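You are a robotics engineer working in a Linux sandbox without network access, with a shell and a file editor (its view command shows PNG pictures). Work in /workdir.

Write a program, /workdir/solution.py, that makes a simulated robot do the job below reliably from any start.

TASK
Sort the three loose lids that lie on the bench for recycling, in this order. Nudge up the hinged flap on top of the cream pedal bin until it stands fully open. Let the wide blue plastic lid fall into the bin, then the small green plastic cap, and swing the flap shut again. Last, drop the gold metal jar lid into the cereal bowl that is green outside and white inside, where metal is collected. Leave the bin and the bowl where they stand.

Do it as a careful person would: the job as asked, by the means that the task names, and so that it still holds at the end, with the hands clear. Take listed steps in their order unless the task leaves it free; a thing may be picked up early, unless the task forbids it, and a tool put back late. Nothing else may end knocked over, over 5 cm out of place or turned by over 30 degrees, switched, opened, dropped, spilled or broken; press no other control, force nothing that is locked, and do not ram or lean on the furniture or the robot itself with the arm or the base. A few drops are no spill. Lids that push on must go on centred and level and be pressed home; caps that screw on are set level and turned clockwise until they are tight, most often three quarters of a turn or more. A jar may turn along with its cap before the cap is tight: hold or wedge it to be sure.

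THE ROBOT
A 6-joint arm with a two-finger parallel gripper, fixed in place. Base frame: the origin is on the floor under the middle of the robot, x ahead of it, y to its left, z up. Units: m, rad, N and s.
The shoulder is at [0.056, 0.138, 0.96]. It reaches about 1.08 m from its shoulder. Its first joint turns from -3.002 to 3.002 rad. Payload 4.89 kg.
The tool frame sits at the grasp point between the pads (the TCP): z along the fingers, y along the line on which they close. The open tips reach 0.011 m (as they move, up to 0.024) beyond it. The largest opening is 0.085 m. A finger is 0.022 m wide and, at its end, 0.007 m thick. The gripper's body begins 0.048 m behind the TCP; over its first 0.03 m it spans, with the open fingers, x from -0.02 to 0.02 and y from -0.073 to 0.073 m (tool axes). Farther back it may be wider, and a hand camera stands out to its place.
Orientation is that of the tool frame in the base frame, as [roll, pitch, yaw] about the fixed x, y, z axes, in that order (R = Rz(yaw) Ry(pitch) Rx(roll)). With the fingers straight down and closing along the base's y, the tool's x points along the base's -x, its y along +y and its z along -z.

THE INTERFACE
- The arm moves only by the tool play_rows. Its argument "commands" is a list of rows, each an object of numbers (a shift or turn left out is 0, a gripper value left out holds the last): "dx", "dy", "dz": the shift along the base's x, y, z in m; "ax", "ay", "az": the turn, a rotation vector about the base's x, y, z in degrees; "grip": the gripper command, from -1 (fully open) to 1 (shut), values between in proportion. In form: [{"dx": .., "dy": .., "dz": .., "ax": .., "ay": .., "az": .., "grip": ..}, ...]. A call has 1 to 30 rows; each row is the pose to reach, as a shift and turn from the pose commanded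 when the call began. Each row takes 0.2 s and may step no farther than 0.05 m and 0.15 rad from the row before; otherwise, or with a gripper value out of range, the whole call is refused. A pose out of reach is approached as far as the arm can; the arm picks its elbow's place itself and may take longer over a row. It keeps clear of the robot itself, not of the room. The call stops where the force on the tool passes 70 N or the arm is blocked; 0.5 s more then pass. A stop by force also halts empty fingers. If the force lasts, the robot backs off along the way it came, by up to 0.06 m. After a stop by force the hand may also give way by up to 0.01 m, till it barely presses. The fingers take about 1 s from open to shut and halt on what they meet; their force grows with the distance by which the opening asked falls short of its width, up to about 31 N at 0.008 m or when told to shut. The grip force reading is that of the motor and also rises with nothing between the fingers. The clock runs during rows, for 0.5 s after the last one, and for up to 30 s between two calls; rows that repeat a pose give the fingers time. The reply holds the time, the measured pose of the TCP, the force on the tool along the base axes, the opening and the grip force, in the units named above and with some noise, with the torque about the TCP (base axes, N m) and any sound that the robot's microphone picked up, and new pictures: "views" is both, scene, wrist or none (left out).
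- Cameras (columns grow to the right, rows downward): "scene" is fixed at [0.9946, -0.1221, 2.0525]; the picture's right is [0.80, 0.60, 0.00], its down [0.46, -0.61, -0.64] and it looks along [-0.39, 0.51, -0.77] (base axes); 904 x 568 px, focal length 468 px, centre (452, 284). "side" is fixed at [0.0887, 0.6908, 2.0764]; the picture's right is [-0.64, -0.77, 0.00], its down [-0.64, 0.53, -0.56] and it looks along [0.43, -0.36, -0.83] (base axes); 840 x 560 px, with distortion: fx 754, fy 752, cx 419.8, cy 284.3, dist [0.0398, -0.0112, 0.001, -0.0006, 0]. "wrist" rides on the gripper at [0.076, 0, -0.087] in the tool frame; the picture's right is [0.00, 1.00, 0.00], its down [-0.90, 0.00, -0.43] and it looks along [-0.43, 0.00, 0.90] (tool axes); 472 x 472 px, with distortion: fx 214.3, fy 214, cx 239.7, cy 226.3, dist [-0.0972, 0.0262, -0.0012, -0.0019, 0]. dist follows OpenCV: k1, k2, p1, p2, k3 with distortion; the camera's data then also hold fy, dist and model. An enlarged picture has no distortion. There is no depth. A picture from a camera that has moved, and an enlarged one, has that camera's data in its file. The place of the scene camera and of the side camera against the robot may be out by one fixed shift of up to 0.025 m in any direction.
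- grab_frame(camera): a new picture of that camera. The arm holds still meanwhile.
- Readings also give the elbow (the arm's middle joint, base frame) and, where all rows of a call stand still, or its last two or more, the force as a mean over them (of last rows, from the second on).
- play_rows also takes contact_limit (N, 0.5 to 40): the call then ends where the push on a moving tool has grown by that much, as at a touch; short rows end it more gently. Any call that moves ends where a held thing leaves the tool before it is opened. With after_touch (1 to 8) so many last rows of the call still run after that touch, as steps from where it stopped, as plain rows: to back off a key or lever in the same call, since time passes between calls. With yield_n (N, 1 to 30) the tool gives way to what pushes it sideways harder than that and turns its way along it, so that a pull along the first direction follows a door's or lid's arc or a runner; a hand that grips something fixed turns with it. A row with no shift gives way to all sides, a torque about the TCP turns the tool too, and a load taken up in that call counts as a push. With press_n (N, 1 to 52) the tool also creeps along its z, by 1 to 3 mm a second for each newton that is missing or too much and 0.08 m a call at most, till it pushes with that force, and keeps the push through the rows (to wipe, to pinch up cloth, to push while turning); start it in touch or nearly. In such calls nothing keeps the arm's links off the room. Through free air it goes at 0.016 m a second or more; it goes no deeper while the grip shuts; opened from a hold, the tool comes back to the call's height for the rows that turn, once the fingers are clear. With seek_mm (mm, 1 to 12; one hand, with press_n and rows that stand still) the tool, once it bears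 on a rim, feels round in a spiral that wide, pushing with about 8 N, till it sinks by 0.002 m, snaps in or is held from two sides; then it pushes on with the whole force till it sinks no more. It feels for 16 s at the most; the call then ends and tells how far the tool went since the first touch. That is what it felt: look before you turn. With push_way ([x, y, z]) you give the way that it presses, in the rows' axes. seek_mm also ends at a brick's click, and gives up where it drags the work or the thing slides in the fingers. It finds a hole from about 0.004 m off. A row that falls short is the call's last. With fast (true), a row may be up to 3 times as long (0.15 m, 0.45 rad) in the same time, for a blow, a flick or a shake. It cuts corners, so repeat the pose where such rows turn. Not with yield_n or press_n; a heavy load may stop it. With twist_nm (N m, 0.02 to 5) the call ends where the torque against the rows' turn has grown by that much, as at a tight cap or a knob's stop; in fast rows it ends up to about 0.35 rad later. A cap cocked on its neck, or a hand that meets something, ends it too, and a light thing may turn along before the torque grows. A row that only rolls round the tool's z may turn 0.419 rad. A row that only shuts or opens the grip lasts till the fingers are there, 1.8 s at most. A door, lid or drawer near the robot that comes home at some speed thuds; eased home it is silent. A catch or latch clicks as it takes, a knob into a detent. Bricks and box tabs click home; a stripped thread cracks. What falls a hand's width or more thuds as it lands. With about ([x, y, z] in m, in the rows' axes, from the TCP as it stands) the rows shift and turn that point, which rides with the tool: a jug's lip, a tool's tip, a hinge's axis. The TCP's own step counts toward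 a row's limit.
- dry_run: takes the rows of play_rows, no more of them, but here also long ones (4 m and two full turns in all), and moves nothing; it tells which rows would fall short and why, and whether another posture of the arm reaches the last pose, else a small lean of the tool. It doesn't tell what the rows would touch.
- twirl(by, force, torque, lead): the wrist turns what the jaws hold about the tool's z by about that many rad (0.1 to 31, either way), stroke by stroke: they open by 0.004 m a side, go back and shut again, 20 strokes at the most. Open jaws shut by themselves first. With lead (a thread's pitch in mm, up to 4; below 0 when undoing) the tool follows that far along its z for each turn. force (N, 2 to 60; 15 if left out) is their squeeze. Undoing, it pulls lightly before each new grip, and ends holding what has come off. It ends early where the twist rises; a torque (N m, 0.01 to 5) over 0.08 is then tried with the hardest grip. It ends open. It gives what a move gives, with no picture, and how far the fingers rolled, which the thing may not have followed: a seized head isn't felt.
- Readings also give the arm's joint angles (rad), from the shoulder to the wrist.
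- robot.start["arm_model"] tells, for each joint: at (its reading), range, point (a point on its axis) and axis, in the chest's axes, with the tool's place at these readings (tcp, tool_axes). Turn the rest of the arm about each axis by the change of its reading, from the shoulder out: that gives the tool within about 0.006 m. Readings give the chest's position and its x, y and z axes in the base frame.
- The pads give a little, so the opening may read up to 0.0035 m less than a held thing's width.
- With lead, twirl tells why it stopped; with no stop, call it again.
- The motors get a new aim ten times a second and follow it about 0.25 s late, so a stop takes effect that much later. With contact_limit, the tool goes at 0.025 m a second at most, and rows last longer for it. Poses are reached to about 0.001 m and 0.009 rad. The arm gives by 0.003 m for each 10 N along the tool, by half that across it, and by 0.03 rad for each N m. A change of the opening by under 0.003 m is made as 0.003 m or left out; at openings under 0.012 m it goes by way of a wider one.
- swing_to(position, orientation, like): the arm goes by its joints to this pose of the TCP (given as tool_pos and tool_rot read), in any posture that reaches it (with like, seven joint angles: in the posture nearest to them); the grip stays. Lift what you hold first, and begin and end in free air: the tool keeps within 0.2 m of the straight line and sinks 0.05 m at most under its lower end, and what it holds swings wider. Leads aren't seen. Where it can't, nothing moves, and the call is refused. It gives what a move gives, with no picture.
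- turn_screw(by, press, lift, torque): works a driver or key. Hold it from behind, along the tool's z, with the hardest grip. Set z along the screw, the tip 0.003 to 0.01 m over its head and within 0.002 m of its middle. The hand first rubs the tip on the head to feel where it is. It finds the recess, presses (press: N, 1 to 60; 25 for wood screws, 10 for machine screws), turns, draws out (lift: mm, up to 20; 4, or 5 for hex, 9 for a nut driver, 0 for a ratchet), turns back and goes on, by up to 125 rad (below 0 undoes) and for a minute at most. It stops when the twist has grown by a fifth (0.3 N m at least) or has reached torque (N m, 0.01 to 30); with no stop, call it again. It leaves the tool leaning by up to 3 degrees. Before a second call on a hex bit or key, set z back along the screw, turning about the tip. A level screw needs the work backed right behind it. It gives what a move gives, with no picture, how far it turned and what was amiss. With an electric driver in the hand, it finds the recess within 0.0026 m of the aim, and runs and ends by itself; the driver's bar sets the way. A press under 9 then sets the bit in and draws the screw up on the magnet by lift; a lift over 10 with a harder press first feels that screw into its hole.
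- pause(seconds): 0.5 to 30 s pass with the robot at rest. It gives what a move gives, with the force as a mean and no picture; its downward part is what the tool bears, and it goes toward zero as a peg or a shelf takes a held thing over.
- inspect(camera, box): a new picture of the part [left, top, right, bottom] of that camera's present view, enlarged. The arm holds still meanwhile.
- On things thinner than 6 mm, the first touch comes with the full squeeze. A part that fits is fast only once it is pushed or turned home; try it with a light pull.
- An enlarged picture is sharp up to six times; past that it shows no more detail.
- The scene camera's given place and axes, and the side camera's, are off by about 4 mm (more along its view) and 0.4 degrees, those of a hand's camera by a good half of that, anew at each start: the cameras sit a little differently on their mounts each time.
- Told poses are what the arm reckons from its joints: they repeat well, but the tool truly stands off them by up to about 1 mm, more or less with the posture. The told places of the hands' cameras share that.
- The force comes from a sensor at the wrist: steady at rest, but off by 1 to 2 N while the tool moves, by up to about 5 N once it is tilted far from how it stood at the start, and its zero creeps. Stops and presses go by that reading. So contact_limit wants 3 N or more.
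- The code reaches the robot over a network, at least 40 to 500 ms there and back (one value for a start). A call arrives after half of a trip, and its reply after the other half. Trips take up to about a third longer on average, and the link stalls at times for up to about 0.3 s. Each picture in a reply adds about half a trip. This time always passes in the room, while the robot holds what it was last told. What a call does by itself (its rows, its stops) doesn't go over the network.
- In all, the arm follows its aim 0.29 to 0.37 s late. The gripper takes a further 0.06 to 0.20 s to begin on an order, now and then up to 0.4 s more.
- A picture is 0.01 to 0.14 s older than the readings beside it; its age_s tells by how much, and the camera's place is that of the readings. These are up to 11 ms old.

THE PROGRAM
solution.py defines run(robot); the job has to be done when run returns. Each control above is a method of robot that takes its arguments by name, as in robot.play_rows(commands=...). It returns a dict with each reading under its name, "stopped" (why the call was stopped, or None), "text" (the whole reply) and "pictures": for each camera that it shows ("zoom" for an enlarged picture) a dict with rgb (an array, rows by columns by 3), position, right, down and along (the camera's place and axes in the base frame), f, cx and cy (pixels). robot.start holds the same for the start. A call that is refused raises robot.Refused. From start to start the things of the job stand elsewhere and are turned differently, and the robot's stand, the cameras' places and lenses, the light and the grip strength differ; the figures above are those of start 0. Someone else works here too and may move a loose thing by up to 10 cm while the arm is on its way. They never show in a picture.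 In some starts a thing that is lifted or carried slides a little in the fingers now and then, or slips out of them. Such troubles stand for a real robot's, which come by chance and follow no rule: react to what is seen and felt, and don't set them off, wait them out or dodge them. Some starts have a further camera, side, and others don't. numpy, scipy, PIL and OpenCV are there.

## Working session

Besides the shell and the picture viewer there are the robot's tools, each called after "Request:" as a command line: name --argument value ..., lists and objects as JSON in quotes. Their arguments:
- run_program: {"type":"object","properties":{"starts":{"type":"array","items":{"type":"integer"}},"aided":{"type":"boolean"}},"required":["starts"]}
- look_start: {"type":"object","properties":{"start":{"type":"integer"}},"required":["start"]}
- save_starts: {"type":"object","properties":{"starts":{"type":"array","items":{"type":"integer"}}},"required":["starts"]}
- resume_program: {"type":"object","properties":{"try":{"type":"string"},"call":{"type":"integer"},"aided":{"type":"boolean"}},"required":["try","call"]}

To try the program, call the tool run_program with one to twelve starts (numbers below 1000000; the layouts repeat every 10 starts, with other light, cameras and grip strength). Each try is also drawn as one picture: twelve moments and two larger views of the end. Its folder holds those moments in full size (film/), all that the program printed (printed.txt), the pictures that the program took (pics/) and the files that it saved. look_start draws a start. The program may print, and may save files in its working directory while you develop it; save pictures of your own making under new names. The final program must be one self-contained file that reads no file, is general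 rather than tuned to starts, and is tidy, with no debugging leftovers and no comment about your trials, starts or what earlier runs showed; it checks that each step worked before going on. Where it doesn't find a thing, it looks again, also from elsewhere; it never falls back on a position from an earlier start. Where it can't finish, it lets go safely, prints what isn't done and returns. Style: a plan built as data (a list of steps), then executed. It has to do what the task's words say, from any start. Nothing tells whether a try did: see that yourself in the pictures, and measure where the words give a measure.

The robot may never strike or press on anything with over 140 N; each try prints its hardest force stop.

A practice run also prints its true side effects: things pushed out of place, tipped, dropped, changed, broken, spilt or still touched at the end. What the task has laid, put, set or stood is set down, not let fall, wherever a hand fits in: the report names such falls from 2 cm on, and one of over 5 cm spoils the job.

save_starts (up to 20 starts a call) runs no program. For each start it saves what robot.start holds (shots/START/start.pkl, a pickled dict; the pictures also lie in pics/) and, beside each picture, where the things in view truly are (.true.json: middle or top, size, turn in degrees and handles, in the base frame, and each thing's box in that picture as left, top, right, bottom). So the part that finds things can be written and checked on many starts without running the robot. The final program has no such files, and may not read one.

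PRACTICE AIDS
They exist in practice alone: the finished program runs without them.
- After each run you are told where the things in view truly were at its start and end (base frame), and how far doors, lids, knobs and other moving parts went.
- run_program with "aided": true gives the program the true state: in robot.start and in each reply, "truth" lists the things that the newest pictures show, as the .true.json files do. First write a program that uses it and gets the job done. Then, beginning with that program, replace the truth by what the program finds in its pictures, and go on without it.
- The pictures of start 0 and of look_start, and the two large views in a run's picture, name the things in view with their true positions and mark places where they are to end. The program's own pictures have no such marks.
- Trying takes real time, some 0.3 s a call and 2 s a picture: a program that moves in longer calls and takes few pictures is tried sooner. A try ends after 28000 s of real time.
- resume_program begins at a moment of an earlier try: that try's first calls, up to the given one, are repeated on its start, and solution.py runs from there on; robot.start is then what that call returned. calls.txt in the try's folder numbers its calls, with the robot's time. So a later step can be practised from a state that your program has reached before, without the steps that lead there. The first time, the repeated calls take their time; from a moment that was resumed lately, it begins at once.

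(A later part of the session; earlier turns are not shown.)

```bash
cd /workdir && ls . src runs && cat src/00_head.py src/10_geometry.py src/20_room.py
```

```text
.:
aided_job.py
kin0.py
lib0.py
m.py
meas.py
mont.py
pics
runs
shots
solution.py
src
start0
t.py
tools_show.py
v

runs:
002_start0
003_start0
004_start0
005_start0
006_start0
007_start0
008_start1
008_start2
008_start3
008_start4
008_start5
008_start6
008_start7
008_start8
008_start9

src:
00_head.py
10_geometry.py
20_room.py
30_hand.py
50_moves.py
import itertools
import math
from collections import namedtuple

import cv2
import numpy as np
from scipy.optimize import minimize
from scipy.spatial.transform import Rotation, Slerp

UP = np.array([0.0, 0.0, 1.0])
FULL_OPENING = 0.085
HAND_CAMERA = np.array([0.076, 0.0, -0.087])

# Shapes of the things, in m and degrees; heights count from the bench top.
BIN_RADIUS, BIN_HEIGHT = 0.125, 0.345
HINGE_BACK, HINGE_HEIGHT, FLAP_OPEN = 0.126, 0.349, 94.0
TAB_REACH, TAB_HALF_WIDTH, TAB_HEIGHT = 0.144, 0.038, 0.351
BOWL_RADIUS, BOWL_HEIGHT = 0.075, 0.068
BOWL_WALL = ((0.073, 0.066), (0.069, 0.052), (0.063, 0.038), (0.054, 0.025), (0.042, 0.013))  # (radius, height)

Lid = namedtuple("Lid", "name colour diameter height")
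BLUE_LID = Lid("blue lid", "blue", 0.066, 0.026)
GREEN_CAP = Lid("green cap", "green", 0.037, 0.018)
GOLD_LID = Lid("gold lid", "gold", 0.061, 0.014)
LIDS = (BLUE_LID, GREEN_CAP, GOLD_LID)


class Trouble(Exception):
    """A step did not go as planned; it may be tried again."""


# ---------------------------------------------------------------- geometry

def unit(v):
    v = np.asarray(v, float)
    return v / np.linalg.norm(v, axis=-1, keepdims=True)


def dot(a, b):
    return np.sum(a * b, axis=-1)


def level(angle):
    """Level unit vectors that point along the given bearings."""
    angle = np.asarray(angle, float)
    return np.stack([np.cos(angle), np.sin(angle), np.zeros_like(angle)], -1)


def bearing(v):
    return math.atan2(v[1], v[0])


def flat_distance(a, b):
    return float(np.hypot(a[0] - b[0], a[1] - b[1]))


def turn(axis, degrees):
    return Rotation.from_rotvec(np.multiply.outer(degrees, unit(axis)), degrees=True).as_matrix()


def tool_frame(z, x):
    """Tool axes as columns, with the fingers along z and the hand camera toward x."""
    z = unit(z)
    x = unit(x - z * dot(x, z)[..., None])
    return np.stack([x, np.cross(z, x), z], -1)


def leaning(outward, lean, roll=0.0):
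    """Fingers down, leant outward and rolled from having the camera on the robot's side."""
    z = -UP * math.cos(math.radians(lean)) + outward * math.sin(math.radians(lean))
    return turn(z, roll) @ tool_frame(z, -outward - UP)


def to_cylinder(points, centre, axis, radius, half_length):
    """Signed distance of points from a solid cylinder."""
    offset = points - centre
    along = offset @ axis
    radial = np.sqrt(np.maximum(dot(offset, offset) - along ** 2, 0)) - radius
    axial = np.abs(along) - half_length
    outside = np.hypot(np.maximum(radial, 0), np.maximum(axial, 0))
    return outside + np.minimum(np.maximum(radial, axial), 0)


def tip_reach(opening):
    """How far the finger tips stand beyond the TCP; they swing forward as they shut."""
    return math.sqrt(0.057 ** 2 - (opening / 2 - 0.005) ** 2) - 0.0322


class Arm:
    """Closed-form kinematics for the posture that the arm starts in, and its bulk as balls."""

    # Joint ranges that stay off the robot's own body and away from singular postures.
    LOW = np.array([-1.6, -0.72, 0.30, 0.0, 0.25, -3.0])
    HIGH = np.array([1.5, 1.60, 2.65, 4.6, 2.62, 3.0])
    # Turned to the left, the elbow cannot lean far back, for the robot's mast: (first joints, least second joints).
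    MAST = ((0.3, 0.5, 0.65, 0.9, 1.5), (-0.72, -0.42, -0.30, -0.24, -0.19))
    FINGER_BALLS = 8

    def __init__(self, start):
        model, chest = start["arm_model"], np.array(start["chest position"])
        point, axis = np.array(model["point"]) + chest, np.array(model["axis"])
        tcp = np.array(model["tcp"]) + chest

        def in_plane(v):
            return np.linalg.norm(v - axis[1] * (v @ axis[1]))

        self.base = point[0]
        self.hand = (tcp - point[5]) @ axis[6]
        wrist = tcp - axis[6] * self.hand
        self.upper, self.fore = in_plane(point[3] - point[1]), in_plane(point[4] - point[3])
        self.neck, self.offset = in_plane(wrist - point[4]), (wrist - self.base) @ axis[1]

    def outward(self, point):
        """The level direction in which the arm stretches to reach the point."""
        span = max(flat_distance(point, self.base), 2 * self.offset)
        return level(bearing(point - self.base) - math.asin(self.offset / span))

    def joints(self, pos, rot):
        """Joint angles for TCP poses; one out of reach gets a straight elbow."""
        z, x = rot[..., 2], rot[..., 0]
        wrist = pos - z * self.hand - self.base
        span = np.maximum(np.hypot(wrist[..., 0], wrist[..., 1]), self.offset)
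        pan = np.arctan2(wrist[..., 1], wrist[..., 0]) - np.arcsin(self.offset / span)
        out, left = level(pan), level(pan + np.pi / 2)
        neck = unit(np.cross(left, z) + 1e-9)
        end = wrist + neck * self.neck
        far, high = dot(end, out), end[..., 2]
        cosine = (far ** 2 + high ** 2 - self.upper ** 2 - self.fore ** 2) / (2 * self.upper * self.fore)
        elbow = np.arccos(np.clip(cosine, -1, 1))
        lift = np.arctan2(far, high) - np.arctan2(self.fore * np.sin(elbow), self.upper + self.fore * np.cos(elbow))
        pitch = lift + elbow + np.arctan2(-neck[..., 2], -dot(neck, out))
        yaw = np.arccos(np.clip(dot(z, left), -1, 1))
        roll = np.arctan2(dot(np.cross(neck, x), z), dot(neck, x))
        return np.stack([pan, lift, elbow, pitch, yaw, roll], -1)

    def chain(self, q):
        """The arm's sideways axis, elbow, forearm end and wrist, and the TCP's place and axes."""
        out, left = level(q[..., 0]), level(q[..., 0] + np.pi / 2)
        lift, elbow, pitch, yaw, roll = (q[..., i, None] for i in range(1, 6))
        bend = self.base + self.upper * (out * np.sin(lift) + UP * np.cos(lift))
        end = bend + self.fore * (out * np.sin(lift + elbow) + UP * np.cos(lift + elbow))
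        neck = -out * np.cos(pitch - lift - elbow) - UP * np.sin(pitch - lift - elbow)
        wrist = end + left * self.offset - neck * self.neck
        z = left * np.cos(yaw) + np.cross(neck, left) * np.sin(yaw)
        x = neck * np.cos(roll) + np.cross(z, neck) * np.sin(roll)
        return left, bend, end, wrist, wrist + z * self.hand, np.stack([x, np.cross(z, x), z], -1)

    def pose(self, q):
        return self.chain(q)[-2:]

    def excess(self, q, spare=0.0):
        """By how much the joints leave their usable ranges, narrowed by spare."""
        at_mast = np.maximum(np.interp(q[..., 0], *self.MAST) + spare - q[..., 1], 0)
        return at_mast + np.sum(np.maximum(self.LOW + spare - q, 0) + np.maximum(q + spare - self.HIGH, 0), -1)

    def balls(self, q, opening):
        """Centres and radii of balls that cover the fingers, the hand and the links, in that order."""
        left, bend, end, wrist, pos, rot = self.chain(q)
        tip, half = tip_reach(opening), opening / 2
        finger = [(half + 0.003, tip - 0.009, 0.011), (half + 0.005, tip - 0.028, 0.013),
                  (half + 0.014, tip - 0.050, 0.019), (0.030 + half / 2, -0.072, 0.024)]
        hand = np.array([(0, side * y, z, r) for y, z, r in finger for side in (-1, 1)] + [
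            (0, 0, -0.085, 0.036), (0, 0, -0.120, 0.044), (0, 0, -0.160, 0.044), (0, 0, -0.200, 0.046),
            (0, 0, -0.260, 0.054), (0.083, 0, -0.101, 0.025), (0.056, 0, -0.116, 0.014), (-0.050, 0, -0.115, 0.030)])
        side = left * self.offset
        links = [(wrist, 0.05), ((wrist + end + side) / 2, 0.046), (end + side, 0.056), (end + side / 2, 0.046),
                 (end - side / 6, 0.056), (bend + side * 1.1, 0.078), (bend + side * 0.3, 0.07),
                 (bend * 0.75 + self.base * 0.25 + side, 0.06)]
        links += [(bend + (end - bend) * t, 0.055) for t in (0.15, 0.32, 0.49, 0.66, 0.83)]
        centres = np.concatenate([pos[..., None, :] + hand[:, :3] @ np.swapaxes(rot, -1, -2),
                                  np.stack([centre for centre, _ in links], -2)], -2)
        return centres, np.concatenate([hand[:, 3], [radius for _, radius in links]])


# ---------------------------------------------------------------- the room and ways through it

class Bin(namedtuple("Bin", "x y z yaw")):
    """The pedal bin: the middle of its foot, and the bearing of its tab."""

    @property
    def foot(self):
        return np.array(self[:3])

    @property
    def front(self):
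        return level(self.yaw)

    @property
    def axis(self):
        return np.cross(self.front, UP)

    def on_flap(self, front, side, height, angle=0.0):
        """Where a point of the shut flap gets to when the flap is opened by angle."""
        hinge = self.foot - self.front * HINGE_BACK + UP * HINGE_HEIGHT
        shut = np.multiply.outer(front, self.front) + np.multiply.outer(side, self.axis) + np.multiply.outer(height, UP)
        return hinge + (self.foot + shut - hinge) @ turn(self.axis, angle).T


class Room:
    """What is known about where things stand, and how far the arm is from them."""

    CLUTTER_HEIGHT = 0.11

    def __init__(self):
        self.bench = None
        self.bin = None
        self.flap = 0.0
        self.bowl = None
        self.lids = {}

    def to_bin(self, points, flap=None):
        b, angle = self.bin, self.flap if flap is None else flap
        normal = turn(b.axis, angle) @ UP
        return np.minimum.reduce([
            to_cylinder(points, b.foot + UP * BIN_HEIGHT / 2, UP, BIN_RADIUS, BIN_HEIGHT / 2),
            to_cylinder(points, b.on_flap(0, 0, 0.354, angle), normal, BIN_RADIUS, 0.009),
            to_cylinder(points, b.on_flap(0, 0, 0.370, angle), normal, 0.105, 0.012),
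            to_cylinder(points, b.on_flap(0.13, 0, TAB_HEIGHT, angle), b.axis, 0.014, TAB_HALF_WIDTH),
            to_cylinder(points, b.foot + b.front * 0.13 + UP * 0.025, UP, 0.06, 0.025)])

    def to_bowl(self, points):
        offset = points - self.bowl
        radial = np.hypot(offset[..., 0], offset[..., 1])
        return np.minimum.reduce([np.hypot(radial - r, offset[..., 2] - h) for r, h in BOWL_WALL]) - 0.003

    def gaps(self, centres, radii, floor, flap=None):
        """Each ball's distance from the bin, the bowl and a level that lies floor above the bench."""
        distance = centres[..., 2] - self.bench - floor
        if self.bin is not None:
            distance = np.minimum(distance, self.to_bin(centres, flap))
        if self.bowl is not None:
            distance = np.minimum(distance, self.to_bowl(centres))
        return distance - radii


class Planner:
    """Finds joint paths that keep the arm clear of the room."""

    WANTED_GAP, LEAST_GAP = 0.04, 0.012
    EFFORT = np.array([1.0, 1.0, 0.7, 0.4, 0.4, 0.15])

    def __init__(self, arm, room):
        self.arm, self.room = arm, room
        self.random = np.random.default_rng(0)

    def gap(self, q, opening, floor=Room.CLUTTER_HEIGHT, load=0.0):
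        """The arm's least distance from the room; load is the radius of what it holds."""
        centres, radii = self.arm.balls(q, opening)
        gap = self.room.gaps(centres, radii, floor).min(-1)
        if load:
            held = centres[..., :2, :].mean(-2)
            gap = np.minimum(gap, self.room.gaps(held, load, floor - load))
        return gap

    def usable(self, pose, opening, least=0.025, floor=Room.CLUTTER_HEIGHT, load=0.0):
        q = self.arm.joints(*pose)
        return self.arm.excess(q) == 0 and self.gap(q, opening, floor, load) >= least

    @staticmethod
    def curve(points, count):
        """Samples of the Bezier curves with the given control points."""
        order = points.shape[-2] - 1
        t = np.linspace(0, 1, count)[:, None]
        weights = np.hstack([math.comb(order, i) * t ** i * (1 - t) ** (order - i) for i in range(order + 1)])
        return weights @ points

    def route(self, start, goal, opening, load=0.0):
        """A smooth joint path. With a load it keeps over the line between its ends, and so over the bench."""
        ends = np.array([start, goal])
        end_gap = self.gap(ends, opening, load=load).min()
        a, b = self.arm.pose(ends)[0][:, :2]

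        def cost(points):
            q = self.curve(points, 32)
            shortfall = np.maximum(self.WANTED_GAP - self.gap(q, opening, load=load), 0)
            steps = np.linalg.norm(np.diff(q, axis=-2) * self.EFFORT, axis=-1)
            total = np.sqrt(31 * (steps ** 2).sum(-1)) + 900 * (shortfall ** 2).sum(-1) + 30 * self.arm.excess(q).sum(-1)
            if load:
                over = self.arm.pose(q)[0][..., :2] - a
                share = np.clip(over @ (b - a) / max((b - a) @ (b - a), 1e-6), 0, 1)
                total += 40 * ((over - share[..., None] * (b - a)) ** 2).sum((-1, -2))
            return total

        def acceptable(points):
            q = self.curve(points, 160)
            return (self.gap(q, opening, load=load).min() >= min(self.LEAST_GAP, end_gap - 0.002)
                    and self.arm.excess(q).max() <= self.arm.excess(ends).max() + 0.01)

        straight = np.linspace(start, goal, 5)
        if self.gap(self.curve(straight, 60), opening, load=load).min() >= min(self.WANTED_GAP, end_gap - 0.002) and not load:
            return self.curve(straight, 160)
        for raised in (0.0, 0.6, 1.0):
            best = straight.copy()
            best[1:4, 1:4] += raised * (np.array([-0.2, 1.2, 2.6]) - best[1:4, 1:4])
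            for spread in np.geomspace(0.5, 0.03, 16):
                tries = np.repeat(best[None], 60, 0)
                tries[1:, 1:4] += self.random.normal(0, spread, (59, 3, 6))
                ranked = tries[np.argsort(cost(tries))]
                finalists = np.array([ranked[0], ranked[:3].mean(0), ranked[:8].mean(0)])
                best = finalists[np.argmin(cost(finalists))]
            if acceptable(best):
                return self.curve(best, 160)
        raise Trouble("no clear way for the arm")
```

```bash
cd /workdir && cat src/30_hand.py src/50_moves.py aided_job.py
```

```text
# ---------------------------------------------------------------- moving the robot

class Hand:
    """The robot's controls, in terms of poses in the base frame."""

    def __init__(self, robot, planner):
        self.robot, self.planner, self.arm = robot, planner, planner.arm
        self.load = None
        self.note(robot.start)

    def note(self, reply):
        self.reply = reply
        self.pos = np.array(reply["tool_pos"], float)
        self.rot = Rotation.from_euler("xyz", reply["tool_rot"]).as_matrix()
        self.opening = float(np.clip(reply["width"], 0, FULL_OPENING))
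        self.force = np.array(reply.get("mean force", reply["force"]), float)

    @property
    def joints(self):
        return self.arm.joints(self.pos, self.rot)

    def row(self, pos, rot):
        values = [*(pos - self.pos), *Rotation.from_matrix(rot @ self.rot.T).as_rotvec(degrees=True)]
        return dict(zip(("dx", "dy", "dz", "ax", "ay", "az"), map(float, values)))

    def follow(self, poses, step=0.035, **guard):
        """Goes through the poses at up to step a row. Tells whether the last one was reached without a stop."""
        places = np.array([self.pos] + [pos for pos, _ in poses])
        turns = Rotation.from_matrix([self.rot] + [rot for _, rot in poses])
        lengths = np.maximum(np.linalg.norm(np.diff(places, axis=0), axis=1) / step,
                             (turns[1:] * turns[:-1].inv()).magnitude() / min(0.13, 5 * step))
        marks = np.concatenate([[0], np.cumsum(lengths + 1e-6)])
        times = np.linspace(0, marks[-1], math.ceil(marks[-1]) + 1)[1:]
        rots = Slerp(marks, turns)(times).as_matrix()
        stops = np.column_stack([np.interp(times, marks, places[:, i]) for i in range(3)])
        for part in np.array_split(np.arange(len(times)), math.ceil(len(times) / 23)):
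            self.note(self.robot.play_rows(commands=[self.row(stops[i], rots[i]) for i in part], **guard))
            DEBUG(self)
            if self.reply["stopped"] or np.linalg.norm(self.pos - stops[part[-1]]) > 0.012:
                return False
        return True

    def move(self, poses, step=0.035, **guard):
        if not self.follow(poses, step, **guard):
            raise Trouble("the arm stopped short: %s" % (self.reply["stopped"] or "out of reach"))

    def travel(self, pose, step=0.035):
        """Goes to the pose by a planned way."""
        load = self.load.diameter / 2 if self.load else 0.0
        path = self.planner.route(self.joints, self.arm.joints(*pose), self.opening, load)
        self.move(list(zip(*self.arm.pose(path[1:]))), step)

    def set_opening(self, opening):
        grip = float(np.clip(1 - 2 * opening / FULL_OPENING, -1, 1))
        self.note(self.robot.play_rows(commands=[{"grip": grip}]))
        DEBUG(self)

    def felt(self):
        """The force on the tool at rest."""
        self.note(self.robot.pause(seconds=0.6))
        return self.force


# ---------------------------------------------------------------- the fingers at the flap's tab

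class Fork(namedtuple("Fork", "bin side slant_shut slant_open dip_shut dip_open roll_open")):
    """The half-open fingers lying loosely above and below the flap's tab, with the hand camera outermost.

    They come in along the hinge from one side and turn with the flap. To spare the wrist they may be slanted
    toward the hinge, dipped against the flap's plane and rolled less than the flap, by degrees that change
    evenly from shut to open. All but the bin may be arrays, which stand for several forks at once.
    """

    OPENING = 0.034
    BACK = 0.065  # drawn back this far, the fingers are clear of the flap
    LAG = 3.1  # degrees by which the flap trails the middle of the fork that lifts it

    def pose(self, angle, back=0.0):
        b, share = self.bin, np.clip(angle / FLAP_OPEN, 0, 1)
        slant = self.slant_shut + share * (self.slant_open - self.slant_shut)
        dip = self.dip_shut + share * (self.dip_open - self.dip_shut)
        roll = share * self.roll_open
        square = tool_frame(np.multiply.outer(self.side, b.axis), b.front)
        rot = turn(b.axis, angle + roll) @ turn(b.front, self.side * dip) @ turn(UP, -self.side * slant) @ square
        sideways = np.cos(np.radians(slant))
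        off_the_wall = 0.006 + 0.011 * sideways - 0.0004 * np.minimum(slant, 0)
        front = BIN_RADIUS + off_the_wall - 0.003 * share - 0.02 * np.abs(np.sin(np.radians(roll)))
        tips = b.on_flap(front, -0.012 * self.side * sideways, TAB_HEIGHT, angle)
        return tips - rot[..., 2] * (tip_reach(self.OPENING) + back), rot

    def arc(self, start, end):
        return [self.pose(angle) for angle in np.linspace(start, end, 2 + int(abs(end - start) / 2))]


def choose_fork(arm, room):
    """The fork that the arm can keep up most easily over the flap's whole swing."""
    options = np.array(list(itertools.product(
        (1, -1), (-10, 0, 15, 30, 50, 70), (-10, 0, 15, 30, 45), (-15, 0, 15), (-15, 0, 15), (0, -12, -24))), float)
    forks = Fork(room.bin, *options.T)
    stages = [(0, Fork.BACK), *((angle, 0) for angle in np.linspace(-2, FLAP_OPEN + 7, 9)), (FLAP_OPEN, Fork.BACK)]
    q = np.stack([arm.joints(*forks.pose(*stage)) for stage in stages], 1)
    smooth = np.abs(np.diff(q, axis=1)).max((1, 2)) < 0.7
    reachable = smooth & (arm.excess(q, spare=0.04).max(1) == 0)
    cost = np.abs(options) @ [0, 0.02, 0.01, 0.04, 0.03, 0.015] + np.abs(q[..., 4] - np.pi / 2).max(1) + (options[:, 1] < 0)
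    for i in sorted(np.flatnonzero(reachable), key=lambda i: cost[i]):
        centres, radii = arm.balls(q[i], Fork.OPENING)
        gaps = [room.gaps(c, radii, Room.CLUTTER_HEIGHT, np.clip(angle, 0, FLAP_OPEN)) for c, (angle, _) in zip(centres, stages)]
        if np.min(np.array(gaps)[:, Arm.FINGER_BALLS:]) > 0.006:
            return Fork(room.bin, *options[i])
    raise Trouble("the arm cannot follow the flap's tab")


import pickle
def DEBUG(h):
    r=h.reply; extra=[l for l in r['text'].split('\n') if l.split(':')[0] not in ('time_s','tool_pos','tool_rot','force','torque','width','grasp_force','joint angles','elbow','chest position','chest axes','mean force',"joints allow a turn about the tool's z of")]
    print('  t',r['time_s'],r['tool_pos'],'F',r['force'],'w',r['width'],r['grasp_force'],r['stopped'] or '',extra or '')
class Job:
    def __init__(s,robot):
        s.robot=robot; s.arm=Arm(robot.start); s.room=Room(); s.pl=Planner(s.arm,s.room); s.hand=Hand(robot,s.pl); s.room.bench=.9; s.n=0
        s.truth(robot.start)
    def truth(s,rep):
        for t in rep['truth']:
            if t['name']=='pedal bin lid':
                piv=np.array(t['pivot']); u=np.cross(UP,t['axis']); u=unit(u); c=piv+u*.126; s.room.bin=Bin(c[0],c[1],.9,bearing(u))
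                print('   flap',t['now'])
            if t['name']=='cereal bowl': s.room.bowl=np.array(t['centre'][:2]+[.9])
            if t['name']=='lid':
                d=max(t['size']); lid=min(LIDS,key=lambda l:abs(l.diameter-d)); old=s.room.lids.get(lid); s.room.lids[lid]=np.array(t['centre'])
                if old is not None and np.linalg.norm(old-t['centre'])>.002: print('   MOVED',lid.name,old,t['centre'],t['tilt'])
    def snap(s,tag,cam='wrist'):
        rep=s.robot.grab_frame(camera=cam); s.n+=1
        pickle.dump(dict(pic=rep['pictures'][cam],truth=rep['truth'],p=s.hand.pos,R=s.hand.rot,w=s.hand.opening,bin=tuple(s.room.bin)),open(f'snap_{s.n:02d}_{tag}_{cam}.pkl','wb')); s.truth(rep)
    def first(s,poses,**kw):
        for p in poses:
            if s.pl.usable(p,s.hand.opening,**kw): return p
        raise Trouble('no pose')
    def look(s,target,options,**kw):
        out=s.arm.outward(target)
        def gen():
            for lean,dist,roll in options:
                R=leaning(out,lean,roll); yield target-R@(HAND_CAMERA+[0,0,dist]),R
        s.hand.travel(s.first(gen(),**kw))
    def look_bin(s):
        b=s.room.bin; out=unit(b.foot*[1,1,0]); s.hand.travel(s.first((b.foot-out*d+UP*h,leaning(s.arm.outward(b.foot),l)) for l,d,h in ((30,.17,.53),(30,.14,.52),(30,.21,.53),(40,.17,.53),(20,.14,.5))))
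    def open(s):
        h=s.hand; s.look_bin(); s.snap('binA'); b=s.room.bin
        s.look(b.on_flap(.12,0,TAB_HEIGHT),[(l,d,0) for d in (.25,.22) for l in (35,45,55)]); s.snap('binB')
        f=choose_fork(s.arm,s.room); print(f); h.set_opening(f.OPENING); h.travel(f.pose(0,f.BACK)); s.snap('fork')
        h.move([f.pose(0)],step=.005,contact_limit=5); f0=h.felt()
        h.move(f.arc(0,10),step=.008); print('lift force',h.felt()-f0)
        h.move(f.arc(10,85),step=.016); h.move(f.arc(85,93),step=.007); f0=h.felt(); a=93
        while a<101:
            a+=.5; h.move([f.pose(a)]); F=(f0-h.felt())@(turn(b.axis,a)@UP); print('   push',a,round(F,2),[t['now'] for t in h.reply['truth'] if 'bin lid' in t['name']])
            if F>.7: break
        s.room.flap=94; s.stop=a-f.LAG
        h.move([f.pose(s.stop)],step=.007); h.move([f.pose(s.stop,f.BACK)],step=.012); s.snap('opened'); s.f=f
        s.snap('opened','scene')
    def shut(s):
        h=s.hand; f=s.f; h.set_opening(f.OPENING); h.travel(f.pose(s.stop,f.BACK)); h.move([f.pose(s.stop)],step=.005,contact_limit=5)
        h.move(f.arc(s.stop,65),step=.008); h.move(f.arc(65,9),step=.016); h.move(f.arc(9,0),step=.003); s.room.flap=0; h.move([f.pose(0,f.BACK)],step=.012)
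        s.snap('shut')
    def pick(s,lid):
        h=s.hand; h.set_opening(FULL_OPENING)
        for i in range(3):
            c=s.room.lids[lid]; out=s.arm.outward(c)
            p,R=s.first((np.array([c[0],c[1],.9+.15]),leaning(out,l,r)) for l in (0,15,30) for r in (0,30,-30,60,-60))
            h.travel((p,R)); s.snap('hover_'+lid.colour)
            if flat_distance(c,s.room.lids[lid])>.01: continue
            h.move([(p-UP*.08,R)],step=.025); s.snap('low_'+lid.colour)
            if flat_distance(c,s.room.lids[lid])<.003: break
            h.move([(p,R)])
        c=s.room.lids[lid]; g=np.array([c[0],c[1],c[2]-lid.height/2+.003+tip_reach(lid.diameter)])
        h.move([(g+UP*.025,R)],step=.02); h.move([(g,R)],step=.005,contact_limit=6)
        h.set_opening(lid.diameter-.014); h.load=lid; s.snap('held_'+lid.colour)
        h.move([(p,R)],step=.02)
    def carry(s,lid,fn):
        for i in range(4):
            try:
                s.pick(lid); fn(lid); return
            except Trouble as e:
                print('TROUBLE',e); s.hand.load=None; s.hand.felt(); s.snap('lost'); s.snap('lost','scene'); s.snap('lost','side')
                if s.hand.pos[2]<1.05: s.hand.move([(np.array([*s.hand.pos[:2],1.05]),s.hand.rot)])
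                if s.room.lids[lid][2]<.8 or flat_distance(s.room.lids[lid],s.room.bin)<.12: return
    def to_bin(s,lid):
        h=s.hand; b=s.room.bin; c=b.foot+b.front*.02; out=s.arm.outward(c)
        h.travel(s.first(((c+UP*(BIN_HEIGHT+z),leaning(out,l)) for z in (.06,.08,.1) for l in (40,30,50)),load=.033),step=.03)
        s.snap('overbin_'+lid.colour); h.set_opening(FULL_OPENING); h.load=None; h.felt(); DEBUG(h); s.snap('dropped_'+lid.colour)
        s.look(c+UP*.2,[(l,d,0) for l in (5,10,15,20,25) for d in (.33,.3,.28)]); s.snap('inbin_'+lid.colour)
    def to_bowl(s,lid):
        h=s.hand; s.look(s.room.bowl+UP*.05,[(l,d,0) for l in (15,25,35,45) for d in (.27,.3)],load=.03); s.snap('bowl_held')
        c=s.room.bowl; out=s.arm.outward(c)
        for l,z in itertools.product((0,10,20,30,40),(.04,.05,.06,.07)):
            R=leaning(out,l)
            if s.pl.usable((c+UP*.18,R),h.opening,load=.03) and s.pl.usable((c+UP*z,R),.072,least=.005,floor=0): break
        print('bowl',l,z)
        h.travel((c+UP*.18,R),step=.025); h.move([(c+UP*(z+.03),R)],step=.02); h.move([(c+UP*z,R)],step=.005,contact_limit=5); h.set_opening(.072); h.load=None; s.snap('released')
        h.move([(c+UP*.18,R)],step=.02); s.look(s.room.bowl+UP*.05,[(l,d,0) for l in (15,25,35,45) for d in (.27,.3)]); s.snap('bowl_done')
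def run(robot):
    j=Job(robot); j.open(); j.look_bin(); j.snap('binAopen')
    j.carry(BLUE_LID,j.to_bin); j.carry(GREEN_CAP,j.to_bin); j.shut(); j.look_bin(); j.snap('binAshut')
    j.look(j.room.bowl+UP*.05,[(l,d,0) for l in (15,25,35,45) for d in (.27,.3)]); j.snap('bowl')
    j.carry(GOLD_LID,j.to_bowl)
```

```bash
cd /workdir && for i in 1 2 3 4 5 6 7 8 9; do echo "=== $i"; grep -nE "MOVED|TROUBLE|push|Fork|bowl [0-9]|left the|leaves|slip" runs/008_start$i/printed.txt | cut -c1-220 | head -30; done; ls runs/008_start2
```

```text
=== 1
6:Fork(bin=Bin(x=np.float64(0.623095454429505), y=np.float64(-0.267904545570495), z=0.9, yaw=0.7853981633974483), side=np.float64(1.0), slant_shut=np.float64(0.0), slant_open=np.float64(0.0), dip_shut=np.float64(0.0), di
16:   push 93.5 0.13 [91.7]
18:   push 94.0 0.11 [94.0]
20:   push 94.5 0.27 [94.0]
22:   push 95.0 -0.03 [94.0]
24:   push 95.5 -0.04 [94.0]
26:   push 96.0 3.57 [94.0]
47:   MOVED blue lid [ 0.269 -0.622  0.913] [0.641, -0.256, 1.32] 40
51:   MOVED blue lid [ 0.641 -0.256  1.32 ] [0.659, -0.273, 0.937] 0
68:   MOVED green cap [ 0.382 -0.452  0.909] [0.645, -0.26, 1.312] 40
72:   MOVED green cap [ 0.645 -0.26   1.312] [0.589, -0.226, 0.933] 180
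100:   MOVED gold lid [ 0.34  -0.552  0.907] [0.626, -0.602, 1.133] 15
101:bowl 0 0.05
107:   MOVED gold lid [ 0.626 -0.602  1.133] [0.61, -0.577, 0.915] 0
=== 2
6:Fork(bin=Bin(x=np.float64(0.515904545570495), y=np.float64(0.517095454429505), z=0.9, yaw=2.356194490192345), side=np.float64(1.0), slant_shut=np.float64(0.0), slant_open=np.float64(15.0), dip_shut=np.float64(0.0), dip
16:   push 93.5 0.19 [90.3]
18:   push 94.0 0.27 [90.8]
20:   push 94.5 0.58 [91.4]
22:   push 95.0 0.59 [91.7]
24:   push 95.5 0.27 [94.0]
26:   push 96.0 0.02 [94.0]
28:   push 96.5 -0.06 [94.0]
30:   push 97.0 0.47 [94.0]
32:   push 97.5 2.34 [94.0]
54:   MOVED blue lid [0.87  0.163 0.913] [0.504, 0.532, 1.321] 42
58:   MOVED blue lid [0.504 0.532 1.321] [0.523, 0.55, 0.937] 0
72:  t 108.8 [0.7037, 0.2759, 1.3645] F [0.6, 2.8, 0.5] w 0.0232 0.0 stopped in row 11: the held thing left the tool; the commanded pose is now the measured one ['heard: thud', 'stopped in row 11: the held thing left the
73:TROUBLE the arm stopped short: stopped in row 11: the held thing left the tool; the commanded pose is now the measured one
75:   MOVED green cap [0.7   0.276 0.909] [0.914, 0.479, 0.918] 90
83:   MOVED green cap [0.914 0.479 0.918] [0.914, 0.482, 0.918] 89
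91:TROUBLE the arm stopped short: stopped in row 4: the force on the tool changed by as much as was asked; the commanded pose now lies on the row's line, as far along as the tool got
93:   MOVED green cap [0.914 0.482 0.918] [0.919, 0.486, 0.918] 89
98:TROUBLE no pose
104:TROUBLE no pose
133:   MOVED gold lid [0.799 0.233 0.907] [0.881, 0.419, 1.135] 25
134:bowl 20 0.05
140:   MOVED gold lid [0.881 0.419 1.135] [0.887, 0.422, 0.915] 0
=== 3
6:Fork(bin=Bin(x=np.float64(0.6737984700901892), y=np.float64(0.13169242985984497), z=0.9, yaw=1.500910325160254), side=np.float64(1.0), slant_shut=np.float64(0.0), slant_open=np.float64(0.0), dip_shut=np.float64(0.0), d
16:   push 93.5 -0.22 [94.0]
18:   push 94.0 -0.33 [94.0]
20:   push 94.5 -0.11 [94.0]
22:   push 95.0 -0.09 [94.0]
24:   push 95.5 -0.16 [94.0]
26:   push 96.0 2.92 [94.0]
48:   MOVED blue lid [ 0.729 -0.351  0.913] [0.672, 0.15, 1.327] 42
52:   MOVED blue lid [0.672 0.15  1.327] [0.718, 0.144, 0.937] 0
69:   MOVED green cap [ 0.69  -0.151  0.909] [0.686, 0.152, 1.311] 40
73:   MOVED green cap [0.686 0.152 1.311] [0.584, 0.123, 0.942] 90
101:   MOVED gold lid [ 0.729 -0.251  0.907] [0.925, -0.249, 1.135] 24
102:bowl 20 0.05
108:   MOVED gold lid [ 0.925 -0.249  1.135] [0.929, -0.251, 0.915] 0
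=== 4
6:Fork(bin=Bin(x=np.float64(0.515904545570495), y=np.float64(0.446095454429505), z=0.9, yaw=2.356194490192345), side=np.float64(1.0), slant_shut=np.float64(0.0), slant_open=np.float64(30.0), dip_shut=np.float64(0.0), dip
16:   push 93.5 0.19 [90.0]
18:   push 94.0 0.17 [90.4]
20:   push 94.5 0.15 [91.0]
22:   push 95.0 -0.12 [91.4]
24:   push 95.5 -0.68 [94.0]
26:   push 96.0 -0.72 [94.0]
28:   push 96.5 -0.28 [94.0]
30:   push 97.0 -0.42 [94.0]
32:   push 97.5 0.36 [94.0]
34:   push 98.0 4.71 [94.0]
56:   MOVED blue lid [0.87  0.091 0.913] [0.506, 0.463, 1.319] 40
60:   MOVED blue lid [0.506 0.463 1.319] [0.438, 0.438, 0.937] 180
77:   MOVED green cap [0.7   0.205 0.909] [0.512, 0.466, 1.312] 40
81:   MOVED green cap [0.512 0.466 1.312] [0.522, 0.465, 0.933] 0
109:   MOVED gold lid [0.799 0.162 0.907] [0.839, 0.354, 1.132] 15
110:bowl 0 0.05
116:   MOVED gold lid [0.839 0.354 1.132] [0.81, 0.346, 0.915] 0
=== 5
6:Fork(bin=Bin(x=np.float64(0.4040571184903687), y=np.float64(0.532965912137647), z=0.9, yaw=2.299915953903583), side=np.float64(1.0), slant_shut=np.float64(0.0), slant_open=np.float64(0.0), dip_shut=np.float64(0.0), dip
16:   push 93.5 0.03 [94.0]
18:   push 94.0 0.04 [94.0]
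20:   push 94.5 0.12 [94.0]
22:   push 95.0 -0.09 [94.0]
24:   push 95.5 -0.08 [94.0]
26:   push 96.0 2.31 [94.0]
48:   MOVED blue lid [0.87  0.164 0.913] [0.393, 0.551, 1.32] 40
52:   MOVED blue lid [0.393 0.551 1.32 ] [0.362, 0.485, 0.937] 180
69:   MOVED green cap [0.7   0.276 0.909] [0.398, 0.556, 1.312] 40
73:   MOVED green cap [0.398 0.556 1.312] [0.434, 0.579, 0.933] 0
101:   MOVED gold lid [0.799 0.233 0.907] [0.809, 0.447, 1.135] 25
102:bowl 10 0.05
108:   MOVED gold lid [0.809 0.447 1.135] [0.813, 0.449, 0.915] 0
=== 6
6:Fork(bin=Bin(x=np.float64(0.6724644750814229), y=np.float64(0.049854032822320996), z=0.9, yaw=-1.7425564781231), side=np.float64(-1.0), slant_shut=np.float64(0.0), slant_open=np.float64(0.0), dip_shut=np.float64(0.0), 
16:   push 93.5 1.1 [93.8]
36:   MOVED blue lid [ 0.73  -0.5    0.913] [0.676, 0.029, 1.32] 41
40:   MOVED blue lid [0.676 0.029 1.32 ] [0.605, 0.04, 0.937] 180
55:   MOVED green cap [ 0.69  -0.3    0.909] [0.681, 0.028, 1.312] 40
59:   MOVED green cap [0.681 0.028 1.312] [0.707, 0.023, 0.933] 0
=== 7
6:Fork(bin=Bin(x=np.float64(0.47990454557049494), y=np.float64(0.481095454429505), z=0.9, yaw=2.356194490192345), side=np.float64(1.0), slant_shut=np.float64(0.0), slant_open=np.float64(30.0), dip_shut=np.float64(0.0), d
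16:   push 93.5 0.61 [90.1]
18:   push 94.0 0.11 [90.6]
20:   push 94.5 0.04 [91.0]
22:   push 95.0 0.18 [91.6]
24:   push 95.5 0.11 [94.0]
26:   push 96.0 0.19 [94.0]
28:   push 96.5 -0.02 [94.0]
30:   push 97.0 -0.12 [94.0]
32:   push 97.5 0.35 [94.0]
34:   push 98.0 5.15 [94.0]
56:   MOVED blue lid [0.834 0.127 0.913] [0.47, 0.498, 1.319] 40
60:   MOVED blue lid [0.47  0.498 1.319] [0.417, 0.44, 0.937] 180
77:   MOVED green cap [0.665 0.24  0.909] [0.474, 0.501, 1.311] 40
81:   MOVED green cap [0.474 0.501 1.311] [0.503, 0.542, 0.933] 0
109:   MOVED gold lid [0.764 0.198 0.907] [0.903, 0.361, 1.134] 25
110:bowl 20 0.05
116:   MOVED gold lid [0.903 0.361 1.134] [0.909, 0.363, 0.915] 0
=== 8
6:Fork(bin=Bin(x=np.float64(0.43819691793591226), y=np.float64(0.49911793945695837), z=0.9, yaw=-0.7499520231387337), side=np.float64(-1.0), slant_shut=np.float64(0.0), slant_open=np.float64(0.0), dip_shut=np.float64(0.0
16:   push 93.5 0.03 [94.0]
18:   push 94.0 0.02 [94.0]
20:   push 94.5 -0.09 [94.0]
22:   push 95.0 -0.12 [94.0]
24:   push 95.5 0.0 [94.0]
26:   push 96.0 3.04 [94.0]
47:   MOVED blue lid [0.87  0.163 0.913] [0.461, 0.493, 1.311] 41
51:   MOVED blue lid [0.461 0.493 1.311] [0.495, 0.49, 0.937] 0
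64:  t 105.5 [0.5911, 0.3687, 1.2939] F [-1.0, 0.2, 1.1] w 0.0231 0.1 stopped in row 10: the held thing left the tool; the commanded pose is now the measured one ['heard: thud', 'stopped in row 10: the held thing left th
65:TROUBLE the arm stopped short: stopped in row 10: the held thing left the tool; the commanded pose is now the measured one
67:   MOVED green cap [0.7   0.276 0.909] [0.715, 0.431, 0.909] 180
82:   MOVED green cap [0.715 0.431 0.909] [0.461, 0.492, 1.312] 140
86:   MOVED blue lid [0.495 0.49  0.937] [0.502, 0.489, 0.937] 0
87:   MOVED green cap [0.461 0.492 1.312] [0.341, 0.502, 0.933] 180
115:   MOVED gold lid [0.799 0.232 0.907] [0.876, 0.434, 1.131] 34
116:bowl 30 0.06
122:   MOVED gold lid [0.876 0.434 1.131] [0.91, 0.449, 0.915] 0
=== 9
6:Fork(bin=Bin(x=np.float64(0.444904545570495), y=np.float64(0.517095454429505), z=0.9, yaw=2.356194490192345), side=np.float64(1.0), slant_shut=np.float64(0.0), slant_open=np.float64(15.0), dip_shut=np.float64(0.0), dip
16:   push 93.5 -0.21 [90.2]
18:   push 94.0 -0.34 [90.6]
20:   push 94.5 -0.3 [91.1]
22:   push 95.0 -0.02 [91.6]
24:   push 95.5 -0.51 [94.0]
26:   push 96.0 -0.82 [94.0]
28:   push 96.5 -0.59 [94.0]
30:   push 97.0 -0.73 [94.0]
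32:   push 97.5 -0.16 [94.0]
34:   push 98.0 4.11 [94.0]
56:   MOVED blue lid [0.799 0.164 0.913] [0.434, 0.535, 1.319] 40
60:   MOVED blue lid [0.434 0.535 1.319] [0.395, 0.471, 0.937] 180
77:   MOVED green cap [0.629 0.276 0.909] [0.439, 0.539, 1.312] 40
81:   MOVED green cap [0.439 0.539 1.312] [0.448, 0.545, 0.933] 0
109:   MOVED gold lid [0.728 0.234 0.907] [0.847, 0.437, 1.135] 25
110:bowl 20 0.05
116:   MOVED gold lid [0.847 0.437 1.135] [0.853, 0.44, 0.915] 0
calls.txt
film
film.png
pics
printed.txt
snap_01_binA_wrist.pkl
snap_02_binB_wrist.pkl
snap_03_fork_wrist.pkl
snap_04_opened_wrist.pkl
snap_05_opened_scene.pkl
snap_06_binAopen_wrist.pkl
snap_07_hover_blue_wrist.pkl
snap_08_low_blue_wrist.pkl
snap_09_held_blue_wrist.pkl
snap_10_overbin_blue_wrist.pkl
snap_11_dropped_blue_wrist.pkl
snap_12_inbin_blue_wrist.pkl
snap_13_hover_green_wrist.pkl
snap_14_low_green_wrist.pkl
snap_15_held_green_wrist.pkl
snap_16_lost_wrist.pkl
snap_17_lost_scene.pkl
snap_18_lost_side.pkl
snap_19_hover_green_wrist.pkl
snap_20_low_green_wrist.pkl
snap_21_hover_green_wrist.pkl
snap_22_low_green_wrist.pkl
snap_23_lost_wrist.pkl
snap_24_lost_scene.pkl
snap_25_lost_side.pkl
snap_26_lost_wrist.pkl
snap_27_lost_scene.pkl
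snap_28_lost_side.pkl
snap_29_lost_wrist.pkl
snap_30_lost_scene.pkl
snap_31_lost_side.pkl
snap_32_shut_wrist.pkl
snap_33_binAshut_wrist.pkl
snap_34_bowl_wrist.pkl
snap_35_hover_gold_wrist.pkl
snap_36_low_gold_wrist.pkl
snap_37_held_gold_wrist.pkl
snap_38_bowl_held_wrist.pkl
snap_39_released_wrist.pkl
snap_40_bowl_done_wrist.pkl
solution.py
```

```bash
cd /workdir && tail -40 runs/008_start6/printed.txt | cut -c1-250; cat shots/0/pics/*scene.true.json | head -c 3500
```

```text
   MOVED blue lid [0.676 0.029 1.32 ] [0.605, 0.04, 0.937] 180
  t 64.4 [0.7256, 0.02, 1.3184] F [0.3, 0.1, 0.0] w 0.0853 0.0  
   flap 94.0
  t 65.4 [0.7256, 0.02, 1.3184] F [-0.1, -0.1, 0.3] w 0.0853 0.1  
  t 69.2 [0.69, -0.3001, 1.05] F [-0.3, 0.2, -0.5] w 0.0853 0.1  
   flap 94.0
  t 70.9 [0.6901, -0.3002, 0.9706] F [0.2, 0.3, 0.0] w 0.0853 0.1  
   flap 94.0
  t 71.9 [0.6899, -0.3, 0.951] F [-0.3, 0.2, 0.3] w 0.0853 0.0  
  t 73.6 [0.6898, -0.3001, 0.9263] F [-0.4, 0.2, -0.4] w 0.0853 0.0  
  t 75.6 [0.6898, -0.3001, 0.9262] F [-0.4, 0.0, -0.5] w 0.0365 40.1  
   flap 94.0
  t 77.8 [0.6899, -0.3, 1.0503] F [0.1, -0.1, -0.1] w 0.0365 39.6  
  t 82.2 [0.6695, 0.0304, 1.3253] F [-0.1, -0.9, -0.8] w 0.0365 39.8  
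   flap 94.0
   MOVED green cap [ 0.69  -0.3    0.909] [0.681, 0.028, 1.312] 40
  t 84.1 [0.6694, 0.0303, 1.3252] F [-0.3, -1.0, -0.8] w 0.0853 0.0  ['heard: thud']
  t 85.2 [0.6694, 0.0303, 1.3252] F [0.0, -0.9, -0.6] w 0.0853 0.0  
   flap 94.0
   MOVED green cap [0.681 0.028 1.312] [0.707, 0.023, 0.933] 0
  t 87.0 [0.725, 0.0205, 1.3184] F [-0.3, 0.7, 0.2] w 0.0853 0.0  
   flap 94.0
  t 88.7 [0.7249, 0.0204, 1.3183] F [-1.0, 0.2, -0.6] w 0.0336 0.0  
  t 92.3 [0.7474, 0.063, 1.5089] F [0.6, -1.4, -1.4] w 0.0336 0.2  
  t 95.4 [0.5954, 0.1949, 1.5066] F [1.5, -2.7, -2.8] w 0.0336 0.0  
  t 98.2 [0.6362, 0.1881, 1.5061] F [1.7, -2.5, -2.7] w 0.0336 0.1 stopped in row 11: the force on the tool changed by as much as was asked; the commanded pose now lies on the row's line, as far along as the tool got ["stopped in row 11: the force on
Traceback (most recent call last):
  File "solution.py", line 505, in run
    j.carry(BLUE_LID,j.to_bin); j.carry(GREEN_CAP,j.to_bin); j.shut(); j.look_bin(); j.snap('binAshut')
                                                             ~~~~~~^^
  File "solution.py", line 464, in shut
    h=s.hand; f=s.f; h.set_opening(f.OPENING); h.travel(f.pose(s.stop,f.BACK)); h.move([f.pose(s.stop)],step=.005,contact_limit=5)
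                                                                                ~~~~~~^^^^^^^^^^^^^^^^^^^^^^^^^^^^^^^^^^^^^^^^^^^^
  File "solution.py", line 350, in move
    raise Trouble("the arm stopped short: %s" % (self.reply["stopped"] or "out of reach"))
<run_path>.Trouble: the arm stopped short: stopped in row 11: the force on the tool changed by as much as was asked; the commanded pose now lies on the row's line, as far along as the tool got
{"time_s": 0.0, "things": [{"name": "pedal bin lid", "centre": [0.48, 0.482, 1.263], "handles": [[0.384, 0.578, 1.251]], "moves": "turns", "axis": [0.71, 0.71, 0.0], "pivot": [0.569, 0.392, 1.249], "now": -0.0, "shut_open": [0.0, 94.0], "box": [375, 197, 482, 279]}, {"name": "lid", "centre": [0.834, 0.127, 0.913], "size": [0.066, 0.065, 0.026], "yaw": -45.0, "tilt": 0, "foot_top_z": [0.9, 0.926], "box": [445, 486, 474, 520]}, {"name": "pedal bin", "centre": [0.481, 0.481, 1.072], "size": [0.25, 0.25, 0.345], "yaw": -135.0, "tilt": 0, "foot_top_z": [0.9, 1.245], "box": [378, 248, 481, 361]}, {"name": "lid", "centre": [0.665, 0.24, 0.909], "size": [0.037, 0.037, 0.018], "yaw": -45.0, "tilt": 0, "foot_top_z": [0.9, 0.918], "box": [424, 413, 438, 430]}, {"name": "lid", "centre": [0.764, 0.198, 0.907], "size": [0.061, 0.061, 0.014], "yaw": -45.0, "tilt": 0, "foot_top_z": [0.9, 0.914], "box": [440, 446, 465, 473]}, {"name": "cereal bowl", "centre": [0.938, 0.351, 0.934], "size": [0.15, 0.148, 0.068], "yaw": 68.0, "tilt": 0, "foot_top_z": [0.9, 0.968], "box": [520, 411, 585, 476]}]}
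```

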